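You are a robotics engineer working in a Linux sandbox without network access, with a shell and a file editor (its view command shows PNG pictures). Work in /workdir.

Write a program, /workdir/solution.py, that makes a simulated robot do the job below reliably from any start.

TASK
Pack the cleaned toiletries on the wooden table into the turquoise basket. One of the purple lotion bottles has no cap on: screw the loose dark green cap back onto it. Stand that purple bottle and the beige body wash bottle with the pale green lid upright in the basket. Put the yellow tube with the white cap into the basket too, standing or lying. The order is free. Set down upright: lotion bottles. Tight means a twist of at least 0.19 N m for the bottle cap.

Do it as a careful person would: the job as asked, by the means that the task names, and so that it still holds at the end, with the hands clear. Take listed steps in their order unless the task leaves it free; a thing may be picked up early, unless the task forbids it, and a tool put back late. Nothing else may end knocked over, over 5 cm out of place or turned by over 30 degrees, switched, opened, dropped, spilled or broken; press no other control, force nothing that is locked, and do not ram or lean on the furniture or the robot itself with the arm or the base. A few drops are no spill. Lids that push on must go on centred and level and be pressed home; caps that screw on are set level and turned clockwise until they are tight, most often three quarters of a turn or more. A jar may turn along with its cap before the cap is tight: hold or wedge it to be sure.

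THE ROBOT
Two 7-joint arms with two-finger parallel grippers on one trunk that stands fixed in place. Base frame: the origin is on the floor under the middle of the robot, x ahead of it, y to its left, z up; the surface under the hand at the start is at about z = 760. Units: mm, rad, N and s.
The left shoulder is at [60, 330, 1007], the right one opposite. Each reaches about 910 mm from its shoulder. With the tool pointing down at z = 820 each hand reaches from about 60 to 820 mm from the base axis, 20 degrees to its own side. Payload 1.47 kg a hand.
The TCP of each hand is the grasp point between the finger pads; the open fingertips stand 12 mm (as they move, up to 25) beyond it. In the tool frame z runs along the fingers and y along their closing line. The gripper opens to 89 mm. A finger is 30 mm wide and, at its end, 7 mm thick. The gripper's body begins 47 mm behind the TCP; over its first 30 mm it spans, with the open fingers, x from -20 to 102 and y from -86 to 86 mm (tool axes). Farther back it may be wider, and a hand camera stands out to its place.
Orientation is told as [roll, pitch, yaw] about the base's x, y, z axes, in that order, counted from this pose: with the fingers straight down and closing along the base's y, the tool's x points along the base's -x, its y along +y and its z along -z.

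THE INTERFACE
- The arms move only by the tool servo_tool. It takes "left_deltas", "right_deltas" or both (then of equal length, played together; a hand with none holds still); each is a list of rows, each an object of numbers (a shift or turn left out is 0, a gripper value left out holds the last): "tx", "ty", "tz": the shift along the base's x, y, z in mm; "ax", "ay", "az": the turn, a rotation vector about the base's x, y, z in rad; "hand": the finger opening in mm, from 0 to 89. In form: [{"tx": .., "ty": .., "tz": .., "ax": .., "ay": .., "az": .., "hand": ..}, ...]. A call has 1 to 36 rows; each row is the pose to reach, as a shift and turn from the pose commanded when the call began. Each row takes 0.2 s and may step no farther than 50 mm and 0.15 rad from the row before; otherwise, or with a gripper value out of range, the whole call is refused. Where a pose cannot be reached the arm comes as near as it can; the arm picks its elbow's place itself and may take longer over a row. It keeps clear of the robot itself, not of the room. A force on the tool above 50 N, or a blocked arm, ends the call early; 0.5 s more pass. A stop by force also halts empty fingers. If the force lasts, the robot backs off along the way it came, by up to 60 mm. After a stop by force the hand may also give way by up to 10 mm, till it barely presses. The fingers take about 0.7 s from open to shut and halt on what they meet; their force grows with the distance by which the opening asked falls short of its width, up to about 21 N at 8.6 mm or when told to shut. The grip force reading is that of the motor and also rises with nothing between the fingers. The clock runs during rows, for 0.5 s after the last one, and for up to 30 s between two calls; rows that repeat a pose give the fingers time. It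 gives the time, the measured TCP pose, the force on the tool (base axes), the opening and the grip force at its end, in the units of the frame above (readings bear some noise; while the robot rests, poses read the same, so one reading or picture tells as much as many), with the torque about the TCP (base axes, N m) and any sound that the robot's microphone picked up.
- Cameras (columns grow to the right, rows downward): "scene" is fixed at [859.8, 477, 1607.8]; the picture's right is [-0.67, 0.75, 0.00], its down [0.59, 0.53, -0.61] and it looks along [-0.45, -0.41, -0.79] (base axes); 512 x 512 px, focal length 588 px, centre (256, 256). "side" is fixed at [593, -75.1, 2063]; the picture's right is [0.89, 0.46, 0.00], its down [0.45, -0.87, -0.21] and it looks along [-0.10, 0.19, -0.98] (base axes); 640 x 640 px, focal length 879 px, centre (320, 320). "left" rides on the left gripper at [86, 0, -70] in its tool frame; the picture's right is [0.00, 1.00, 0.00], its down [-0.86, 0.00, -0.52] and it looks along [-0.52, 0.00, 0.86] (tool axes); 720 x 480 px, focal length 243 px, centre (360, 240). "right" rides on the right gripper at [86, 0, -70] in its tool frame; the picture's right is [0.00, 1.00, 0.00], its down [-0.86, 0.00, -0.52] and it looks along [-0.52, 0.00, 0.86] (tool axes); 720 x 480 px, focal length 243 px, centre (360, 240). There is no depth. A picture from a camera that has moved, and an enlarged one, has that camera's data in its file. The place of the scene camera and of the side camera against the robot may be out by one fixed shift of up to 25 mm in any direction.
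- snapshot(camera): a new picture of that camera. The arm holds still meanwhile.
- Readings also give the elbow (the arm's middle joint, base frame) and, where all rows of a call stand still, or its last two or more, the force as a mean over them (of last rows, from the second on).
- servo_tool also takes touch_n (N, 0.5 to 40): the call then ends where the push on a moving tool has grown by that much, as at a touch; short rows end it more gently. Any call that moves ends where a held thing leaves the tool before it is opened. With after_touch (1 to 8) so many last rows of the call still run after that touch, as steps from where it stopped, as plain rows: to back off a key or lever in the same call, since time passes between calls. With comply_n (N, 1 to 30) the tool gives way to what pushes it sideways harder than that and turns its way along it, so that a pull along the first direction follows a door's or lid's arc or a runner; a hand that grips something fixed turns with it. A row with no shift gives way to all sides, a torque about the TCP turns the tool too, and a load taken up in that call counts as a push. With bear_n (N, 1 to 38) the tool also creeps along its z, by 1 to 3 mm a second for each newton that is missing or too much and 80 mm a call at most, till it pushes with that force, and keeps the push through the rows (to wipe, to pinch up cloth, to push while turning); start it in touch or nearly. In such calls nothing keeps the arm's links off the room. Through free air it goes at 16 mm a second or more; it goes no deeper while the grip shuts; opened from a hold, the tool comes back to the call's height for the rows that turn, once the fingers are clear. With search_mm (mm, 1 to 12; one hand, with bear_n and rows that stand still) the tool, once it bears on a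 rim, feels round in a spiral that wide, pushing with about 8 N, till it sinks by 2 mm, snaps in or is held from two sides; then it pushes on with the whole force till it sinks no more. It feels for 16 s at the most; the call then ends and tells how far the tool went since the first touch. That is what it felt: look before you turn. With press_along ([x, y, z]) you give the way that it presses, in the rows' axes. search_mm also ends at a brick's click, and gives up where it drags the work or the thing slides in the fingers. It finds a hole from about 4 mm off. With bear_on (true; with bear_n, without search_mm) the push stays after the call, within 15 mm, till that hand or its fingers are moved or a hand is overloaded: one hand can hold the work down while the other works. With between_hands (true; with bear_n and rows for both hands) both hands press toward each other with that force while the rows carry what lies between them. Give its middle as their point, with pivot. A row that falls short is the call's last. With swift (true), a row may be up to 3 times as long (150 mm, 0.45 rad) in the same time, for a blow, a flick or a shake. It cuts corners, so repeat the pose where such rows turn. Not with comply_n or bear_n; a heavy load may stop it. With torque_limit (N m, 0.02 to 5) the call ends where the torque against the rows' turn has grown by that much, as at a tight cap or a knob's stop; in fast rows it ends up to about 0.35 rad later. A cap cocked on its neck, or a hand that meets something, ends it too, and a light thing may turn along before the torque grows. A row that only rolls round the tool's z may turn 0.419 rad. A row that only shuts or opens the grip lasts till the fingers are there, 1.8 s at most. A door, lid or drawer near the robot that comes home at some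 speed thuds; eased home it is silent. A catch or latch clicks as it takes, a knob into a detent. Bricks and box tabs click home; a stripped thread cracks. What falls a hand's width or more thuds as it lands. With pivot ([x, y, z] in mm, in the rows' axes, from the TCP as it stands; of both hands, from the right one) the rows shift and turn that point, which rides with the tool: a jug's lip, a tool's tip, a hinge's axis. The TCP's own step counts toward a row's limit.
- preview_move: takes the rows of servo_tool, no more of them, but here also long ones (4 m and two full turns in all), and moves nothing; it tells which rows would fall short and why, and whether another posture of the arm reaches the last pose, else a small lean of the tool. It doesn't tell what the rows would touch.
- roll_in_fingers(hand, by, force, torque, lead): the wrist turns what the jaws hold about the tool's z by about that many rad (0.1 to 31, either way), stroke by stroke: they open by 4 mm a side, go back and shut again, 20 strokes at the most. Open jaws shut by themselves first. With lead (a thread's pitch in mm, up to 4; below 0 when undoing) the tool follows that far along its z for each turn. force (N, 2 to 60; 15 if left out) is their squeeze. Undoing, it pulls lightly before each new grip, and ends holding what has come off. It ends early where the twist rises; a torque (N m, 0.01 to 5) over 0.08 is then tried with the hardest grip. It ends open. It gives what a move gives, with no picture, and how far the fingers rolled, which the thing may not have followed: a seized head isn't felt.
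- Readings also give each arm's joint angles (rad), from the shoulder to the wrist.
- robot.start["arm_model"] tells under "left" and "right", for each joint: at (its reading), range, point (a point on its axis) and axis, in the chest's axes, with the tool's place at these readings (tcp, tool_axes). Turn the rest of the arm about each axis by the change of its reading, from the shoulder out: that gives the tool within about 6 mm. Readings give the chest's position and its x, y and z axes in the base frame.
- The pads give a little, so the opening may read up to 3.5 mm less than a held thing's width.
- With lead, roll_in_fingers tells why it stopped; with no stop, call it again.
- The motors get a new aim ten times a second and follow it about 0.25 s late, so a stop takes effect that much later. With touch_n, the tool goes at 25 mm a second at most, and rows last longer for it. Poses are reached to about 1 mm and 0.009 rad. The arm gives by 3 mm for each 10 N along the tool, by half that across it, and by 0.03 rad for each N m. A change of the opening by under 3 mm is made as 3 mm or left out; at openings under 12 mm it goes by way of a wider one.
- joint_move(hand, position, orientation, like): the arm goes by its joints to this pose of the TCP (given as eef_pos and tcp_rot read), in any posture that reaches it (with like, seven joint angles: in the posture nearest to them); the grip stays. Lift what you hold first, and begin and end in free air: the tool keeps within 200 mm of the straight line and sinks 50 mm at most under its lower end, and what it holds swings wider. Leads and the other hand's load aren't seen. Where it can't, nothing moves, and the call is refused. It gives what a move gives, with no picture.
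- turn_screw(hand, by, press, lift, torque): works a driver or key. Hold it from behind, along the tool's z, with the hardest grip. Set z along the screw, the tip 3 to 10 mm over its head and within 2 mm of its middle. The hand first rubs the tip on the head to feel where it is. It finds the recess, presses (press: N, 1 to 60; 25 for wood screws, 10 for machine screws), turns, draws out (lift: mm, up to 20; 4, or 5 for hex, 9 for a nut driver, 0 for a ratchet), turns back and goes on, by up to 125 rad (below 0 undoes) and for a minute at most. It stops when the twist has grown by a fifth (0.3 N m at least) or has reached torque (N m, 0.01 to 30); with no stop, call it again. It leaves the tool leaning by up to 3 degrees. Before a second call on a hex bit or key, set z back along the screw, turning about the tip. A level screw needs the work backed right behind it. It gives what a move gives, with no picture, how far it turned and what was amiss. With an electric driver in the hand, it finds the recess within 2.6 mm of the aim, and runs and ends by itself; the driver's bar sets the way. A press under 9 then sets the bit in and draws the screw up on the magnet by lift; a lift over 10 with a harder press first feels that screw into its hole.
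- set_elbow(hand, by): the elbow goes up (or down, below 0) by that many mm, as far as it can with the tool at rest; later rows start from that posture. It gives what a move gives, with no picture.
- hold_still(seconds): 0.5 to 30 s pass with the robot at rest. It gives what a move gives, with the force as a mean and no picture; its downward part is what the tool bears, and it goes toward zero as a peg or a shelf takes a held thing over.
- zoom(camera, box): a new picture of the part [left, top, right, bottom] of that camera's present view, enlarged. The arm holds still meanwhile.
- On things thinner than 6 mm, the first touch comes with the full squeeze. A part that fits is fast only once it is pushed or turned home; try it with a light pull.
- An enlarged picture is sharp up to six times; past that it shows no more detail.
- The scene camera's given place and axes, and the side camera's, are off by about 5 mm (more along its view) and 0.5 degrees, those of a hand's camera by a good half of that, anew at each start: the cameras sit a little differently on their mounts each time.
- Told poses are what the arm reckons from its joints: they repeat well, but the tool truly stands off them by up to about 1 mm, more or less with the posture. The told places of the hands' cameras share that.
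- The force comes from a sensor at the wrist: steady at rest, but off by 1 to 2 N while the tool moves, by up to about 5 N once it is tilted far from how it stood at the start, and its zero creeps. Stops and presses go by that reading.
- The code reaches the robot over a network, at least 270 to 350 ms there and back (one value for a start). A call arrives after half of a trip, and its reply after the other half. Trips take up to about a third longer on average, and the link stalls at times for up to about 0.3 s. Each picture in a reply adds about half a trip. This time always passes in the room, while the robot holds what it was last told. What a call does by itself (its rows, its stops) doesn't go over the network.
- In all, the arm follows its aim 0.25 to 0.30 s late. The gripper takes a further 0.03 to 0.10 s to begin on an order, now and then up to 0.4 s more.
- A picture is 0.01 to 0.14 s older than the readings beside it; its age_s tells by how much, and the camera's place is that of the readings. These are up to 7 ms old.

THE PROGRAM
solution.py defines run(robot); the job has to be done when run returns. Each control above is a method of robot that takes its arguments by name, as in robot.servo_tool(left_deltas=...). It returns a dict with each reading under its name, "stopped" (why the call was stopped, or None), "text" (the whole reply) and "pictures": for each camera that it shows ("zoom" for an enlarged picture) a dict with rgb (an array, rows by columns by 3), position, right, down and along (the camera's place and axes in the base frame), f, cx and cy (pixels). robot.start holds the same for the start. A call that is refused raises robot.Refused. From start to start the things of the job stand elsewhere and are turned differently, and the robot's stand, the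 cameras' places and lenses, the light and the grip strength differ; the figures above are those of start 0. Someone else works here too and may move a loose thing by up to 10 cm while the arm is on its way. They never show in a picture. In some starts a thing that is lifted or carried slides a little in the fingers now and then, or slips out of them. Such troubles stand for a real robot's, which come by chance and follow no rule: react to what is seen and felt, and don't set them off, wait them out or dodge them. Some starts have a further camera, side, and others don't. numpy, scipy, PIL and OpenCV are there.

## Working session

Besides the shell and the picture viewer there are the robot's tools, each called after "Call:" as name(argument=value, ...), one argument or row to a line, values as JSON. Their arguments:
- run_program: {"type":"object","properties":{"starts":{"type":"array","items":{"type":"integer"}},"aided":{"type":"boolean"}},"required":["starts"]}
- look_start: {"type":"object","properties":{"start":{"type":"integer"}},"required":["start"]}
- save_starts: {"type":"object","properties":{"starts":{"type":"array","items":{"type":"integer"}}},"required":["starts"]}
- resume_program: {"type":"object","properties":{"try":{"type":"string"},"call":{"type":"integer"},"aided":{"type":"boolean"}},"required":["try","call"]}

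Start 0 reads:
time_s: 0.0
left_eef_pos: [367.6, 280.5, 1144.4]
left_tcp_rot: [-0.004, 0.002, -0.002]
left_ft_force: [0.0, 0.0, 0.0]
left_wrist_torque: [0.0, 0.0, 0.0]
left_opening: 88.8
left_grasp_force: 0.1
left_joint angles: [1.456, -0.862, -0.689, 1.967, -0.527, 1.862, -2.347]
left_elbow: [71.0, 529.0, 1227.8]
right_eef_pos: [379.9, -95.5, 1132.1]
right_tcp_rot: [0.0, 0.004, 0.0]
right_ft_force: [0.0, 0.0, 0.0]
right_wrist_torque: [0.0, 0.0, 0.0]
right_opening: 88.8
right_grasp_force: 0.1
right_joint angles: [0.826, -0.255, -0.162, 1.829, -0.038, 1.567, -2.471]
right_elbow: [50.0, -353.1, 1303.9]
chest position: [-0.0, 0.1, 1007.0]
chest axes: [[1.0, 0.0, 0.0], [0.0, 1.0, 0.0], [0.0, 0.0, 1.0]]
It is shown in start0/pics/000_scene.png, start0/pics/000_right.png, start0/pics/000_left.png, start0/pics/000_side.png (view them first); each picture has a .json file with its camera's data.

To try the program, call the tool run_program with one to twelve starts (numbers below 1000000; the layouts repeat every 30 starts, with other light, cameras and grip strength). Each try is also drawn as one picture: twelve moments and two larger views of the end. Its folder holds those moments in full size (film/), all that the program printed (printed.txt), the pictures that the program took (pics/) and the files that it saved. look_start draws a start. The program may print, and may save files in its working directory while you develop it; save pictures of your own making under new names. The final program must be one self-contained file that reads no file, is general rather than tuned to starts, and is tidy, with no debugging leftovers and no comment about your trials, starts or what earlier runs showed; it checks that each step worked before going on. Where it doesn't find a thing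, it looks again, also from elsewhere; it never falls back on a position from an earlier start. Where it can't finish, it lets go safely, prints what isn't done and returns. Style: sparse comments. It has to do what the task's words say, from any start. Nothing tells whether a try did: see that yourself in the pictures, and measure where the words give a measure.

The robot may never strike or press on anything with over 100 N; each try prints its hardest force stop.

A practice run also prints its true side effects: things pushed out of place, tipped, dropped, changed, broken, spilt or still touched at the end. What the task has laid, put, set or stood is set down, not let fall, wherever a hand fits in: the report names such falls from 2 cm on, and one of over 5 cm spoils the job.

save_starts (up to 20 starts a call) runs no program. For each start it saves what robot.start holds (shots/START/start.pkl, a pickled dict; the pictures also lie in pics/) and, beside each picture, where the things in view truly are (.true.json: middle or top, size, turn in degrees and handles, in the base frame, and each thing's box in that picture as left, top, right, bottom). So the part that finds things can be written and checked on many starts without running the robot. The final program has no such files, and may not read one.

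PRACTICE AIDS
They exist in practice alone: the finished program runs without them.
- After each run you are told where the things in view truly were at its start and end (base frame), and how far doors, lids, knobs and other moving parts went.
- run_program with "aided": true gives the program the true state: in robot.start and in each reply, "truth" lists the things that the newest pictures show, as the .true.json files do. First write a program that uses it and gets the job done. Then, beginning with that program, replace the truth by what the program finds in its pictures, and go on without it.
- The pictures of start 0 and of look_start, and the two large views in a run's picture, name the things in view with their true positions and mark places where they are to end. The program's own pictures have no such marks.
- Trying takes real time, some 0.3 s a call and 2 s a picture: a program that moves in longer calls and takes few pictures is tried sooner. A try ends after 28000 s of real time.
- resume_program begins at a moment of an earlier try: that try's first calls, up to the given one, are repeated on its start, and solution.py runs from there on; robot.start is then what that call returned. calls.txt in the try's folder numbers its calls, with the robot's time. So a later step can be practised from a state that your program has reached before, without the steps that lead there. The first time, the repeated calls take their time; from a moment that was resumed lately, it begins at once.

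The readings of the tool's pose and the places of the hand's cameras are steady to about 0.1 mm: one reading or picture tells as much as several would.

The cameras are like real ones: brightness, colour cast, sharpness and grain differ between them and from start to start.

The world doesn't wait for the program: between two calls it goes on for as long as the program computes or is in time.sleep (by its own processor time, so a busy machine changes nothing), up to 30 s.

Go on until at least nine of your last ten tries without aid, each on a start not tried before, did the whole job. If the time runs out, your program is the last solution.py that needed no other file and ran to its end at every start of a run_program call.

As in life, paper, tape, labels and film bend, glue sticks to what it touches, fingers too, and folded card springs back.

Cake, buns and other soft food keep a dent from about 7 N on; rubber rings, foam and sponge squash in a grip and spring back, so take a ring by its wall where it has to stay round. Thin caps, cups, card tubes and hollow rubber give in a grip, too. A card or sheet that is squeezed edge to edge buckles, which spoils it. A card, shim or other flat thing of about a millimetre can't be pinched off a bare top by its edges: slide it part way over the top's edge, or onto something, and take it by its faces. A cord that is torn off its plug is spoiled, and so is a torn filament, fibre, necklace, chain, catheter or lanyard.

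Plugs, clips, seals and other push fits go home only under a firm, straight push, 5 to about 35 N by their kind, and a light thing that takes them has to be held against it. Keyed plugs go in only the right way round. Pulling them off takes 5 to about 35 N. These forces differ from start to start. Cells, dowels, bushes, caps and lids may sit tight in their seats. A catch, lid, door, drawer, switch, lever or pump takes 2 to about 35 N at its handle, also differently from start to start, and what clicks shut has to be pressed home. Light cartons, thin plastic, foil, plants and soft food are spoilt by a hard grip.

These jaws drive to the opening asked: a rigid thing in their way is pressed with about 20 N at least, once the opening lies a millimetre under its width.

```bash
cd /workdir; ls -laR . | head -60; nproc; free -g; python3 -c "import numpy, scipy, cv2, PIL; print(numpy.__version__, scipy.__version__, cv2.__version__, PIL.__version__)"; python3 --version; pip list 2>/dev/null | head -50
```

```text
.:
total 16
drwxr-xr-x  4 agent agent 4096 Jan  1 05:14 .
drwxr-xr-x 22 root  root  4096 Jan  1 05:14 ..
drwxr-xr-x  2 agent agent 4096 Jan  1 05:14 pics
drwxr-xr-x  3 agent agent 4096 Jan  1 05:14 start0

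./pics:
total 8
drwxr-xr-x 2 agent agent 4096 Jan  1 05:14 .
drwxr-xr-x 4 agent agent 4096 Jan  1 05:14 ..

./start0:
total 12
drwxr-xr-x 3 agent agent 4096 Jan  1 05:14 .
drwxr-xr-x 4 agent agent 4096 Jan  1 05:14 ..
drwxr-xr-x 2 agent agent 4096 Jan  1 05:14 pics

./start0/pics:
total 1652
drwxr-xr-x 2 agent agent   4096 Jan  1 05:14 .
drwxr-xr-x 3 agent agent   4096 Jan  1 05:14 ..
-rw-r--r-- 1 agent agent    194 Jan  1  1970 000_left.json
-rw-r--r-- 1 agent agent 391674 Jan  1  1970 000_left.png
-rw-r--r-- 1 agent agent    195 Jan  1  1970 000_right.json
-rw-r--r-- 1 agent agent 391682 Jan  1  1970 000_right.png
-rw-r--r-- 1 agent agent    196 Jan  1  1970 000_scene.json
-rw-r--r-- 1 agent agent 352042 Jan  1  1970 000_scene.png
-rw-r--r-- 1 agent agent    194 Jan  1  1970 000_side.json
-rw-r--r-- 1 agent agent 525185 Jan  1  1970 000_side.png
2
               total        used        free      shared  buff/cache   available
Mem:               3           0           3           0           0           3
Swap:              0           0           0
2.3.5 1.16.1 4.12.0 12.3.0
Python 3.13.15
```

View /workdir/start0/pics/000_scene.png

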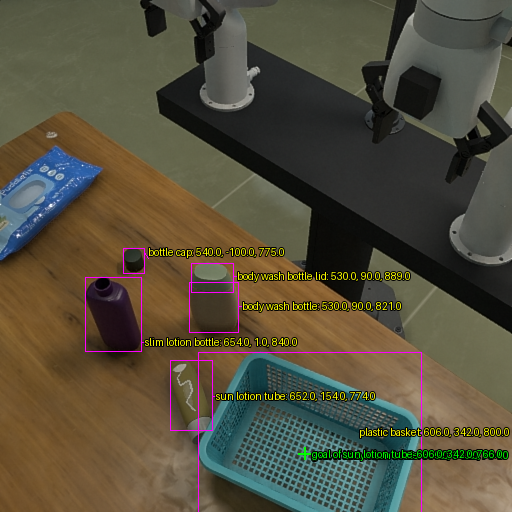

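View /workdir/start0/pics/000_side.png

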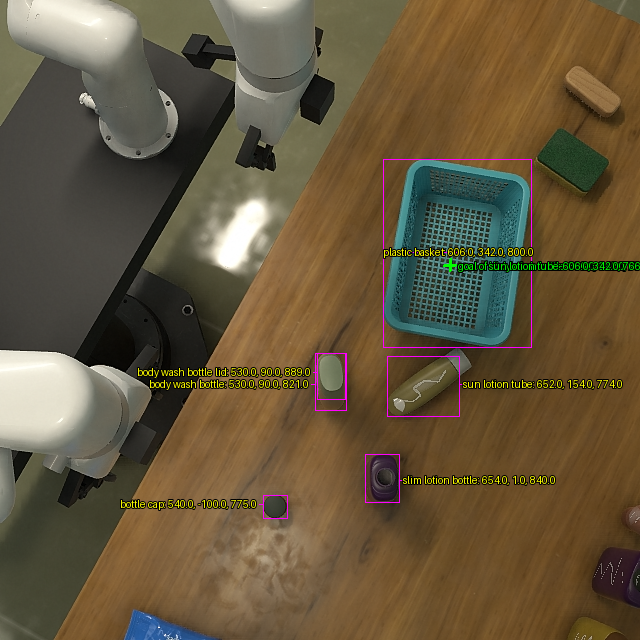

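View /workdir/start0/pics/000_left.png

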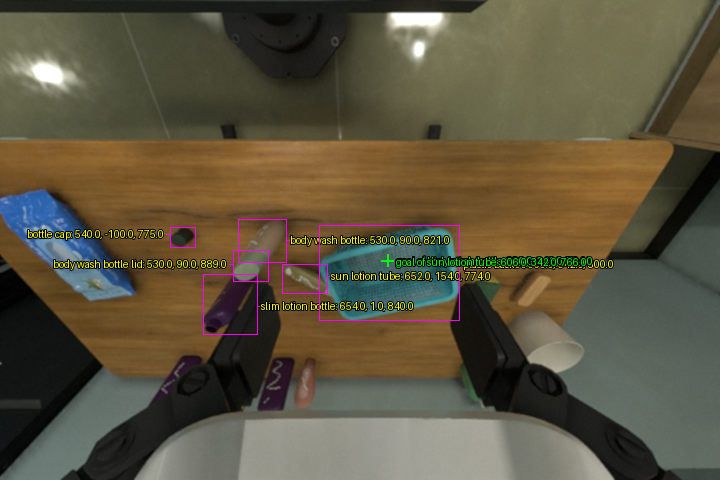

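View /workdir/start0/pics/000_right.png

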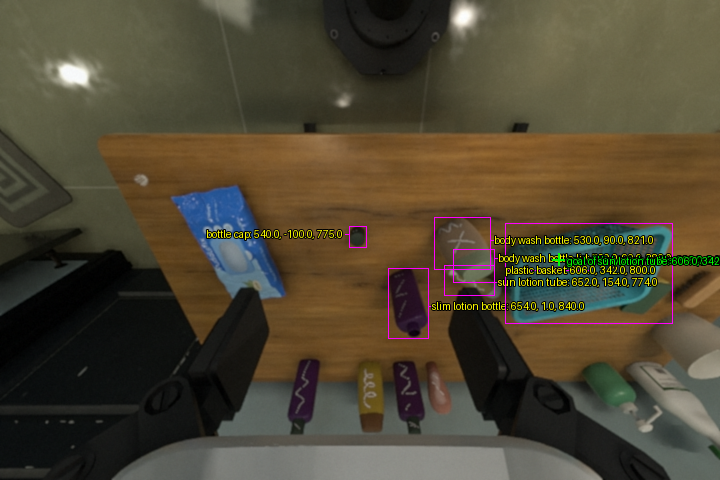

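Call:
save_starts(
  starts=[0,1,2,3,4,5,6,7,8,9,10,11,12,13,14,15,16,17,18,19],
)

```text
shots/0: start.pkl, pics/000_scene.true.json, pics/000_right.true.json, pics/000_left.true.json, pics/000_side.true.json
shots/1: start.pkl, pics/000_scene.true.json, pics/000_right.true.json, pics/000_left.true.json, pics/000_side.true.json
shots/2: start.pkl, pics/000_scene.true.json, pics/000_right.true.json, pics/000_left.true.json, pics/000_side.true.json
shots/3: start.pkl, pics/000_scene.true.json, pics/000_right.true.json, pics/000_left.true.json, pics/000_side.true.json
shots/4: start.pkl, pics/000_scene.true.json, pics/000_right.true.json, pics/000_left.true.json, pics/000_side.true.json
shots/5: start.pkl, pics/000_scene.true.json, pics/000_right.true.json, pics/000_left.true.json, pics/000_side.true.json
shots/6: start.pkl, pics/000_scene.true.json, pics/000_right.true.json, pics/000_left.true.json, pics/000_side.true.json
shots/7: start.pkl, pics/000_scene.true.json, pics/000_right.true.json, pics/000_left.true.json, pics/000_side.true.json
shots/8: start.pkl, pics/000_scene.true.json, pics/000_right.true.json, pics/000_left.true.json, pics/000_side.true.json
shots/9: start.pkl, pics/000_scene.true.json, pics/000_right.true.json, pics/000_left.true.json, pics/000_side.true.json
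shots/10: start.pkl, pics/000_scene.true.json, pics/000_right.true.json, pics/000_left.true.json, pics/000_side.true.json
shots/11: start.pkl, pics/000_scene.true.json, pics/000_right.true.json, pics/000_left.true.json, pics/000_side.true.json
shots/12: start.pkl, pics/000_scene.true.json, pics/000_right.true.json, pics/000_left.true.json, pics/000_side.true.json
shots/13: start.pkl, pics/000_scene.true.json, pics/000_right.true.json, pics/000_left.true.json, pics/000_side.true.json
shots/14: start.pkl, pics/000_scene.true.json, pics/000_right.true.json, pics/000_left.true.json, pics/000_side.true.json
shots/15: start.pkl, pics/000_scene.true.json, pics/000_right.true.json, pics/000_left.true.json, pics/000_side.true.json
shots/16: start.pkl, pics/000_scene.true.json, pics/000_right.true.json, pics/000_left.true.json, pics/000_side.true.json
shots/17: start.pkl, pics/000_scene.true.json, pics/000_right.true.json, pics/000_left.true.json, pics/000_side.true.json
shots/18: start.pkl, pics/000_scene.true.json, pics/000_right.true.json, pics/000_left.true.json, pics/000_side.true.json
shots/19: start.pkl, pics/000_scene.true.json, pics/000_right.true.json, pics/000_left.true.json, pics/000_side.true.json
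```

```bash
cd /workdir; cat start0/pics/*.json; ls shots shots/0 shots/0/pics; cat shots/0/pics/*scene*.true.json
```

```text
{"position": [281.1, 281.5, 1213.9], "right": [0.0018, 1.0, -0.0054], "down": [0.8561, 0.0013, 0.5169], "along": [0.5169, -0.0056, -0.8561], "f": 243.0, "cx": 360.0, "cy": 240.0, "age_s": 0.019}{"position": [294.0, -95.6, 1202.1], "right": [-0.0005, 1.0, -0.0022], "down": [0.8567, 0.0016, 0.5158], "along": [0.5158, -0.0016, -0.8567], "f": 243.0, "cx": 360.0, "cy": 240.0, "age_s": 0.034}{"position": [859.8, 477.0, 1607.8], "right": [-0.6654, 0.7464, 0.0], "down": [0.5921, 0.5278, -0.6089], "along": [-0.4545, -0.4052, -0.7932], "f": 588.3, "cx": 256.0, "cy": 256.0, "age_s": 0.074}{"position": [593.0, -75.1, 2063.0], "right": [0.8869, 0.462, 0.0], "down": [0.4517, -0.8671, -0.2102], "along": [-0.0971, 0.1865, -0.9777], "f": 879.2, "cx": 320.0, "cy": 320.0, "age_s": 0.089}shots:
0
1
10
11
12
13
14
15
16
17
18
19
2
3
4
5
6
7
8
9

shots/0:
pics
start.pkl

shots/0/pics:
000_left.json
000_left.png
000_left.true.json
000_right.json
000_right.png
000_right.true.json
000_scene.json
000_scene.png
000_scene.true.json
000_side.json
000_side.png
000_side.true.json
{"time_s": 0.0, "things": [{"name": "slim lotion bottle", "centre": [654.0, 1.0, 840.0], "size": [61.0, 38.0, 160.0], "yaw": -61.0, "tilt": 0, "foot_top_z": [760.0, 920.0], "box": [85, 277, 141, 351]}, {"name": "basket", "top": [606.0, 342.0, 764.0], "size": [207.0, 129.0], "yaw": -73.0}, {"name": "body wash bottle", "centre": [530.0, 90.0, 821.0], "size": [75.0, 40.0, 123.0], "yaw": -55.0, "tilt": 0, "foot_top_z": [760.0, 883.0], "box": [189, 282, 238, 332]}, {"name": "sun lotion tube", "centre": [652.0, 154.0, 774.0], "size": [42.0, 35.0, 125.0], "yaw": 154.0, "tilt": 85, "foot_top_z": [748.0, 800.0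], "box": [170, 360, 212, 430]}, {"name": "plastic basket", "centre": [606.0, 342.0, 800.0], "size": [262.0, 184.0, 80.0], "yaw": -73.0, "tilt": 0, "foot_top_z": [760.0, 840.0], "box": [198, 352, 421, 512]}, {"name": "body wash bottle lid", "centre": [530.0, 90.0, 889.0], "handles": [[515.0, 80.0, 888.0]], "moves": "turns", "axis": [-0.58, 0.82, 0.0], "pivot": [544.0, 100.0, 877.0], "now": -0.0, "shut_open": [0.0, 150.0], "box": [191, 263, 233, 292]}, {"name": "bottle cap", "centre": [540.0, -100.0, 775.0], "size": [32.0, 32.0, 30.0], "yaw": -90.0, "tilt": 0, "foot_top_z": [760.0, 790.0], "box": [123, 248, 144, 273]}]}
```

Call:
save_starts(
  starts=[20,21,22,23,24,25,26,27,28,29,30,31,32,33,34,35,36,37,38,39],
)

```text
shots/20: start.pkl, pics/000_scene.true.json, pics/000_right.true.json, pics/000_left.true.json, pics/000_side.true.json
shots/21: start.pkl, pics/000_scene.true.json, pics/000_right.true.json, pics/000_left.true.json, pics/000_side.true.json
shots/22: start.pkl, pics/000_scene.true.json, pics/000_right.true.json, pics/000_left.true.json, pics/000_side.true.json
shots/23: start.pkl, pics/000_scene.true.json, pics/000_right.true.json, pics/000_left.true.json, pics/000_side.true.json
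shots/24: start.pkl, pics/000_scene.true.json, pics/000_right.true.json, pics/000_left.true.json, pics/000_side.true.json
shots/25: start.pkl, pics/000_scene.true.json, pics/000_right.true.json, pics/000_left.true.json, pics/000_side.true.json
shots/26: start.pkl, pics/000_scene.true.json, pics/000_right.true.json, pics/000_left.true.json, pics/000_side.true.json
shots/27: start.pkl, pics/000_scene.true.json, pics/000_right.true.json, pics/000_left.true.json, pics/000_side.true.json
shots/28: start.pkl, pics/000_scene.true.json, pics/000_right.true.json, pics/000_left.true.json, pics/000_side.true.json
shots/29: start.pkl, pics/000_scene.true.json, pics/000_right.true.json, pics/000_left.true.json, pics/000_side.true.json
shots/30: start.pkl, pics/000_scene.true.json, pics/000_right.true.json, pics/000_left.true.json, pics/000_side.true.json
shots/31: start.pkl, pics/000_scene.true.json, pics/000_right.true.json, pics/000_left.true.json, pics/000_side.true.json
shots/32: start.pkl, pics/000_scene.true.json, pics/000_right.true.json, pics/000_left.true.json, pics/000_side.true.json
shots/33: start.pkl, pics/000_scene.true.json, pics/000_right.true.json, pics/000_left.true.json, pics/000_side.true.json
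shots/34: start.pkl, pics/000_scene.true.json, pics/000_right.true.json, pics/000_left.true.json, pics/000_side.true.json
shots/35: start.pkl, pics/000_scene.true.json, pics/000_right.true.json, pics/000_left.true.json, pics/000_side.true.json
shots/36: start.pkl, pics/000_scene.true.json, pics/000_right.true.json, pics/000_left.true.json, pics/000_side.true.json
shots/37: start.pkl, pics/000_scene.true.json, pics/000_right.true.json, pics/000_left.true.json, pics/000_side.true.json
shots/38: start.pkl, pics/000_scene.true.json, pics/000_right.true.json, pics/000_left.true.json, pics/000_side.true.json
shots/39: start.pkl, pics/000_scene.true.json, pics/000_right.true.json, pics/000_left.true.json, pics/000_side.true.json
```

```bash
cd /workdir; cat > /tmp/a.py <<'E'
import pickle, json, numpy as np
s=pickle.load(open('shots/0/start.pkl','rb'))
for k,v in s.items():
    if k=='pictures':
        for c,p in v.items(): print(c,{a:(b if a!='rgb' else b.shape) for a,b in p.items()})
    else: print(k,repr(v))
E
python3 /tmp/a.py
```

```text
stopped None
text 'time_s: 0.0\nleft_eef_pos: [367.6, 280.5, 1144.4]\nleft_tcp_rot: [-0.004, 0.002, -0.002]\nleft_ft_force: [0.0, 0.0, 0.0]\nleft_wrist_torque: [0.0, 0.0, 0.0]\nleft_opening: 88.8\nleft_grasp_force: 0.1\nleft_joint angles: [1.456, -0.862, -0.689, 1.967, -0.527, 1.862, -2.347]\nleft_elbow: [71.0, 529.0, 1227.8]\nright_eef_pos: [379.9, -95.5, 1132.1]\nright_tcp_rot: [0.0, 0.004, 0.0]\nright_ft_force: [0.0, 0.0, 0.0]\nright_wrist_torque: [0.0, 0.0, 0.0]\nright_opening: 88.8\nright_grasp_force: 0.1\nright_joint angles: [0.826, -0.255, -0.162, 1.829, -0.038, 1.567, -2.471]\nright_elbow: [50.0, -353.1, 1303.9]\nchest position: [-0.0, 0.1, 1007.0]\nchest axes: [[1.0, 0.0, 0.0], [0.0, 1.0, 0.0], [0.0, 0.0, 1.0]]'
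time_s 0.0
left_eef_pos [367.6, 280.5, 1144.4]
left_tcp_rot [-0.004, 0.002, -0.002]
left_ft_force [0.0, 0.0, 0.0]
left_wrist_torque [0.0, 0.0, 0.0]
left_opening 88.8
left_grasp_force 0.1
left_joint angles [1.456, -0.862, -0.689, 1.967, -0.527, 1.862, -2.347]
left_elbow [71.0, 529.0, 1227.8]
right_eef_pos [379.9, -95.5, 1132.1]
right_tcp_rot [0.0, 0.004, 0.0]
right_ft_force [0.0, 0.0, 0.0]
right_wrist_torque [0.0, 0.0, 0.0]
right_opening 88.8
right_grasp_force 0.1
right_joint angles [0.826, -0.255, -0.162, 1.829, -0.038, 1.567, -2.471]
right_elbow [50.0, -353.1, 1303.9]
chest position [-0.0, 0.1, 1007.0]
chest axes [[1.0, 0.0, 0.0], [0.0, 1.0, 0.0], [0.0, 0.0, 1.0]]
scene {'position': array([ 859.8,  477. , 1607.8]), 'right': array([-0.6654,  0.7464,  0.    ]), 'down': array([ 0.5921,  0.5278, -0.6089]), 'along': array([-0.4545, -0.4052, -0.7932]), 'f': 588.3, 'cx': 256.0, 'cy': 256.0, 'age_s': 0.074, 'rgb': (512, 512, 3)}
right {'position': array([ 294. ,  -95.6, 1202.1]), 'right': array([-5.0e-04,  1.0e+00, -2.2e-03]), 'down': array([0.8567, 0.0016, 0.5158]), 'along': array([ 0.5158, -0.0016, -0.8567]), 'f': 243.0, 'cx': 360.0, 'cy': 240.0, 'age_s': 0.034, 'rgb': (480, 720, 3)}
left {'position': array([ 281.1,  281.5, 1213.9]), 'right': array([ 0.0018,  1.    , -0.0054]), 'down': array([0.8561, 0.0013, 0.5169]), 'along': array([ 0.5169, -0.0056, -0.8561]), 'f': 243.0, 'cx': 360.0, 'cy': 240.0, 'age_s': 0.019, 'rgb': (480, 720, 3)}
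side {'position': array([ 593. ,  -75.1, 2063. ]), 'right': array([0.8869, 0.462 , 0.    ]), 'down': array([ 0.4517, -0.8671, -0.2102]), 'along': array([-0.0971,  0.1865, -0.9777]), 'f': 879.2, 'cx': 320.0, 'cy': 320.0, 'age_s': 0.089, 'rgb': (640, 640, 3)}
arm_model {'left': {'at': [1.45595, -0.86272, -0.6901, 1.96786, -0.52639, 1.86227, -2.34729], 'range': [[-3.05433, 3.05433], [-2.02458, 2.05949], [-3.05433, 3.05433], [-0.05236, 3.15905], [-3.05433, 3.05433], [-1.65806, 3.10669], [-3.05433, 3.05433]], 'point': [[60.0, 330.0, 0.0], [60.0, 330.0, 0.0], [34.5, 551.1, 190.6], [70.7, 528.8, 221.3], [314.6, 335.7, 384.2], [314.6, 335.7, 384.2], [367.6, 281.1, 287.3]], 'axis': [[0.0, 0.0, -1.0], [0.9934, 0.1146, 0.0], [0.087, -0.7546, -0.6503], [0.7186, 0.4997, -0.4836], [-0.6699, 0.684, -0.2887], [0.715, 0.6991, -0.0031], [0.0012, 0.0031, 1.0]], 'slides': [False, False, False, False, False, False, False], 'tcp': [367.5, 280.6, 137.5], 'tool_axes': [[-1.0, 0.0024, 0.0012], [0.0024, 1.0, -0.0031], [-0.0012, -0.0031, -1.0]]}, 'right': {'at': [0.82641, -0.25552, -0.16179, 1.82876, -0.03892, 1.56713, -2.47191], 'range': [[-3.05433, 3.05433], [-2.02458, 2.05949], [-3.05433, 3.05433], [-0.05236, 3.15905], [-3.05433, 3.05433], [-1.65806, 3.10669], [-3.05433, 3.05433]], 'point': [[60.0, -330.0, 0.0], [60.0, -330.0, 0.0], [9.8, -384.5, 283.5], [50.0, -353.3, 296.6], [320.8, -142.8, 372.0], [320.8, -142.8, 372.0], [380.1, -95.6, 274.9]], 'axis': [[0.0, 0.0, 1.0], [-0.7355, 0.6775, 0.0], [-0.1712, -0.1858, 0.9676], [-0.6203, 0.7833, 0.0407], [0.7838, 0.621, -0.0058], [-0.621, 0.7838, 0.0017], [-0.0028, 0.0, -1.0]], 'slides': [False, False, False, False, False, False, False], 'tcp': [379.7, -95.6, 125.1], 'tool_axes': [[-1.0, -0.0002, 0.0028], [-0.0002, 1.0, 0.0], [-0.0028, 0.0, -1.0]]}}
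```

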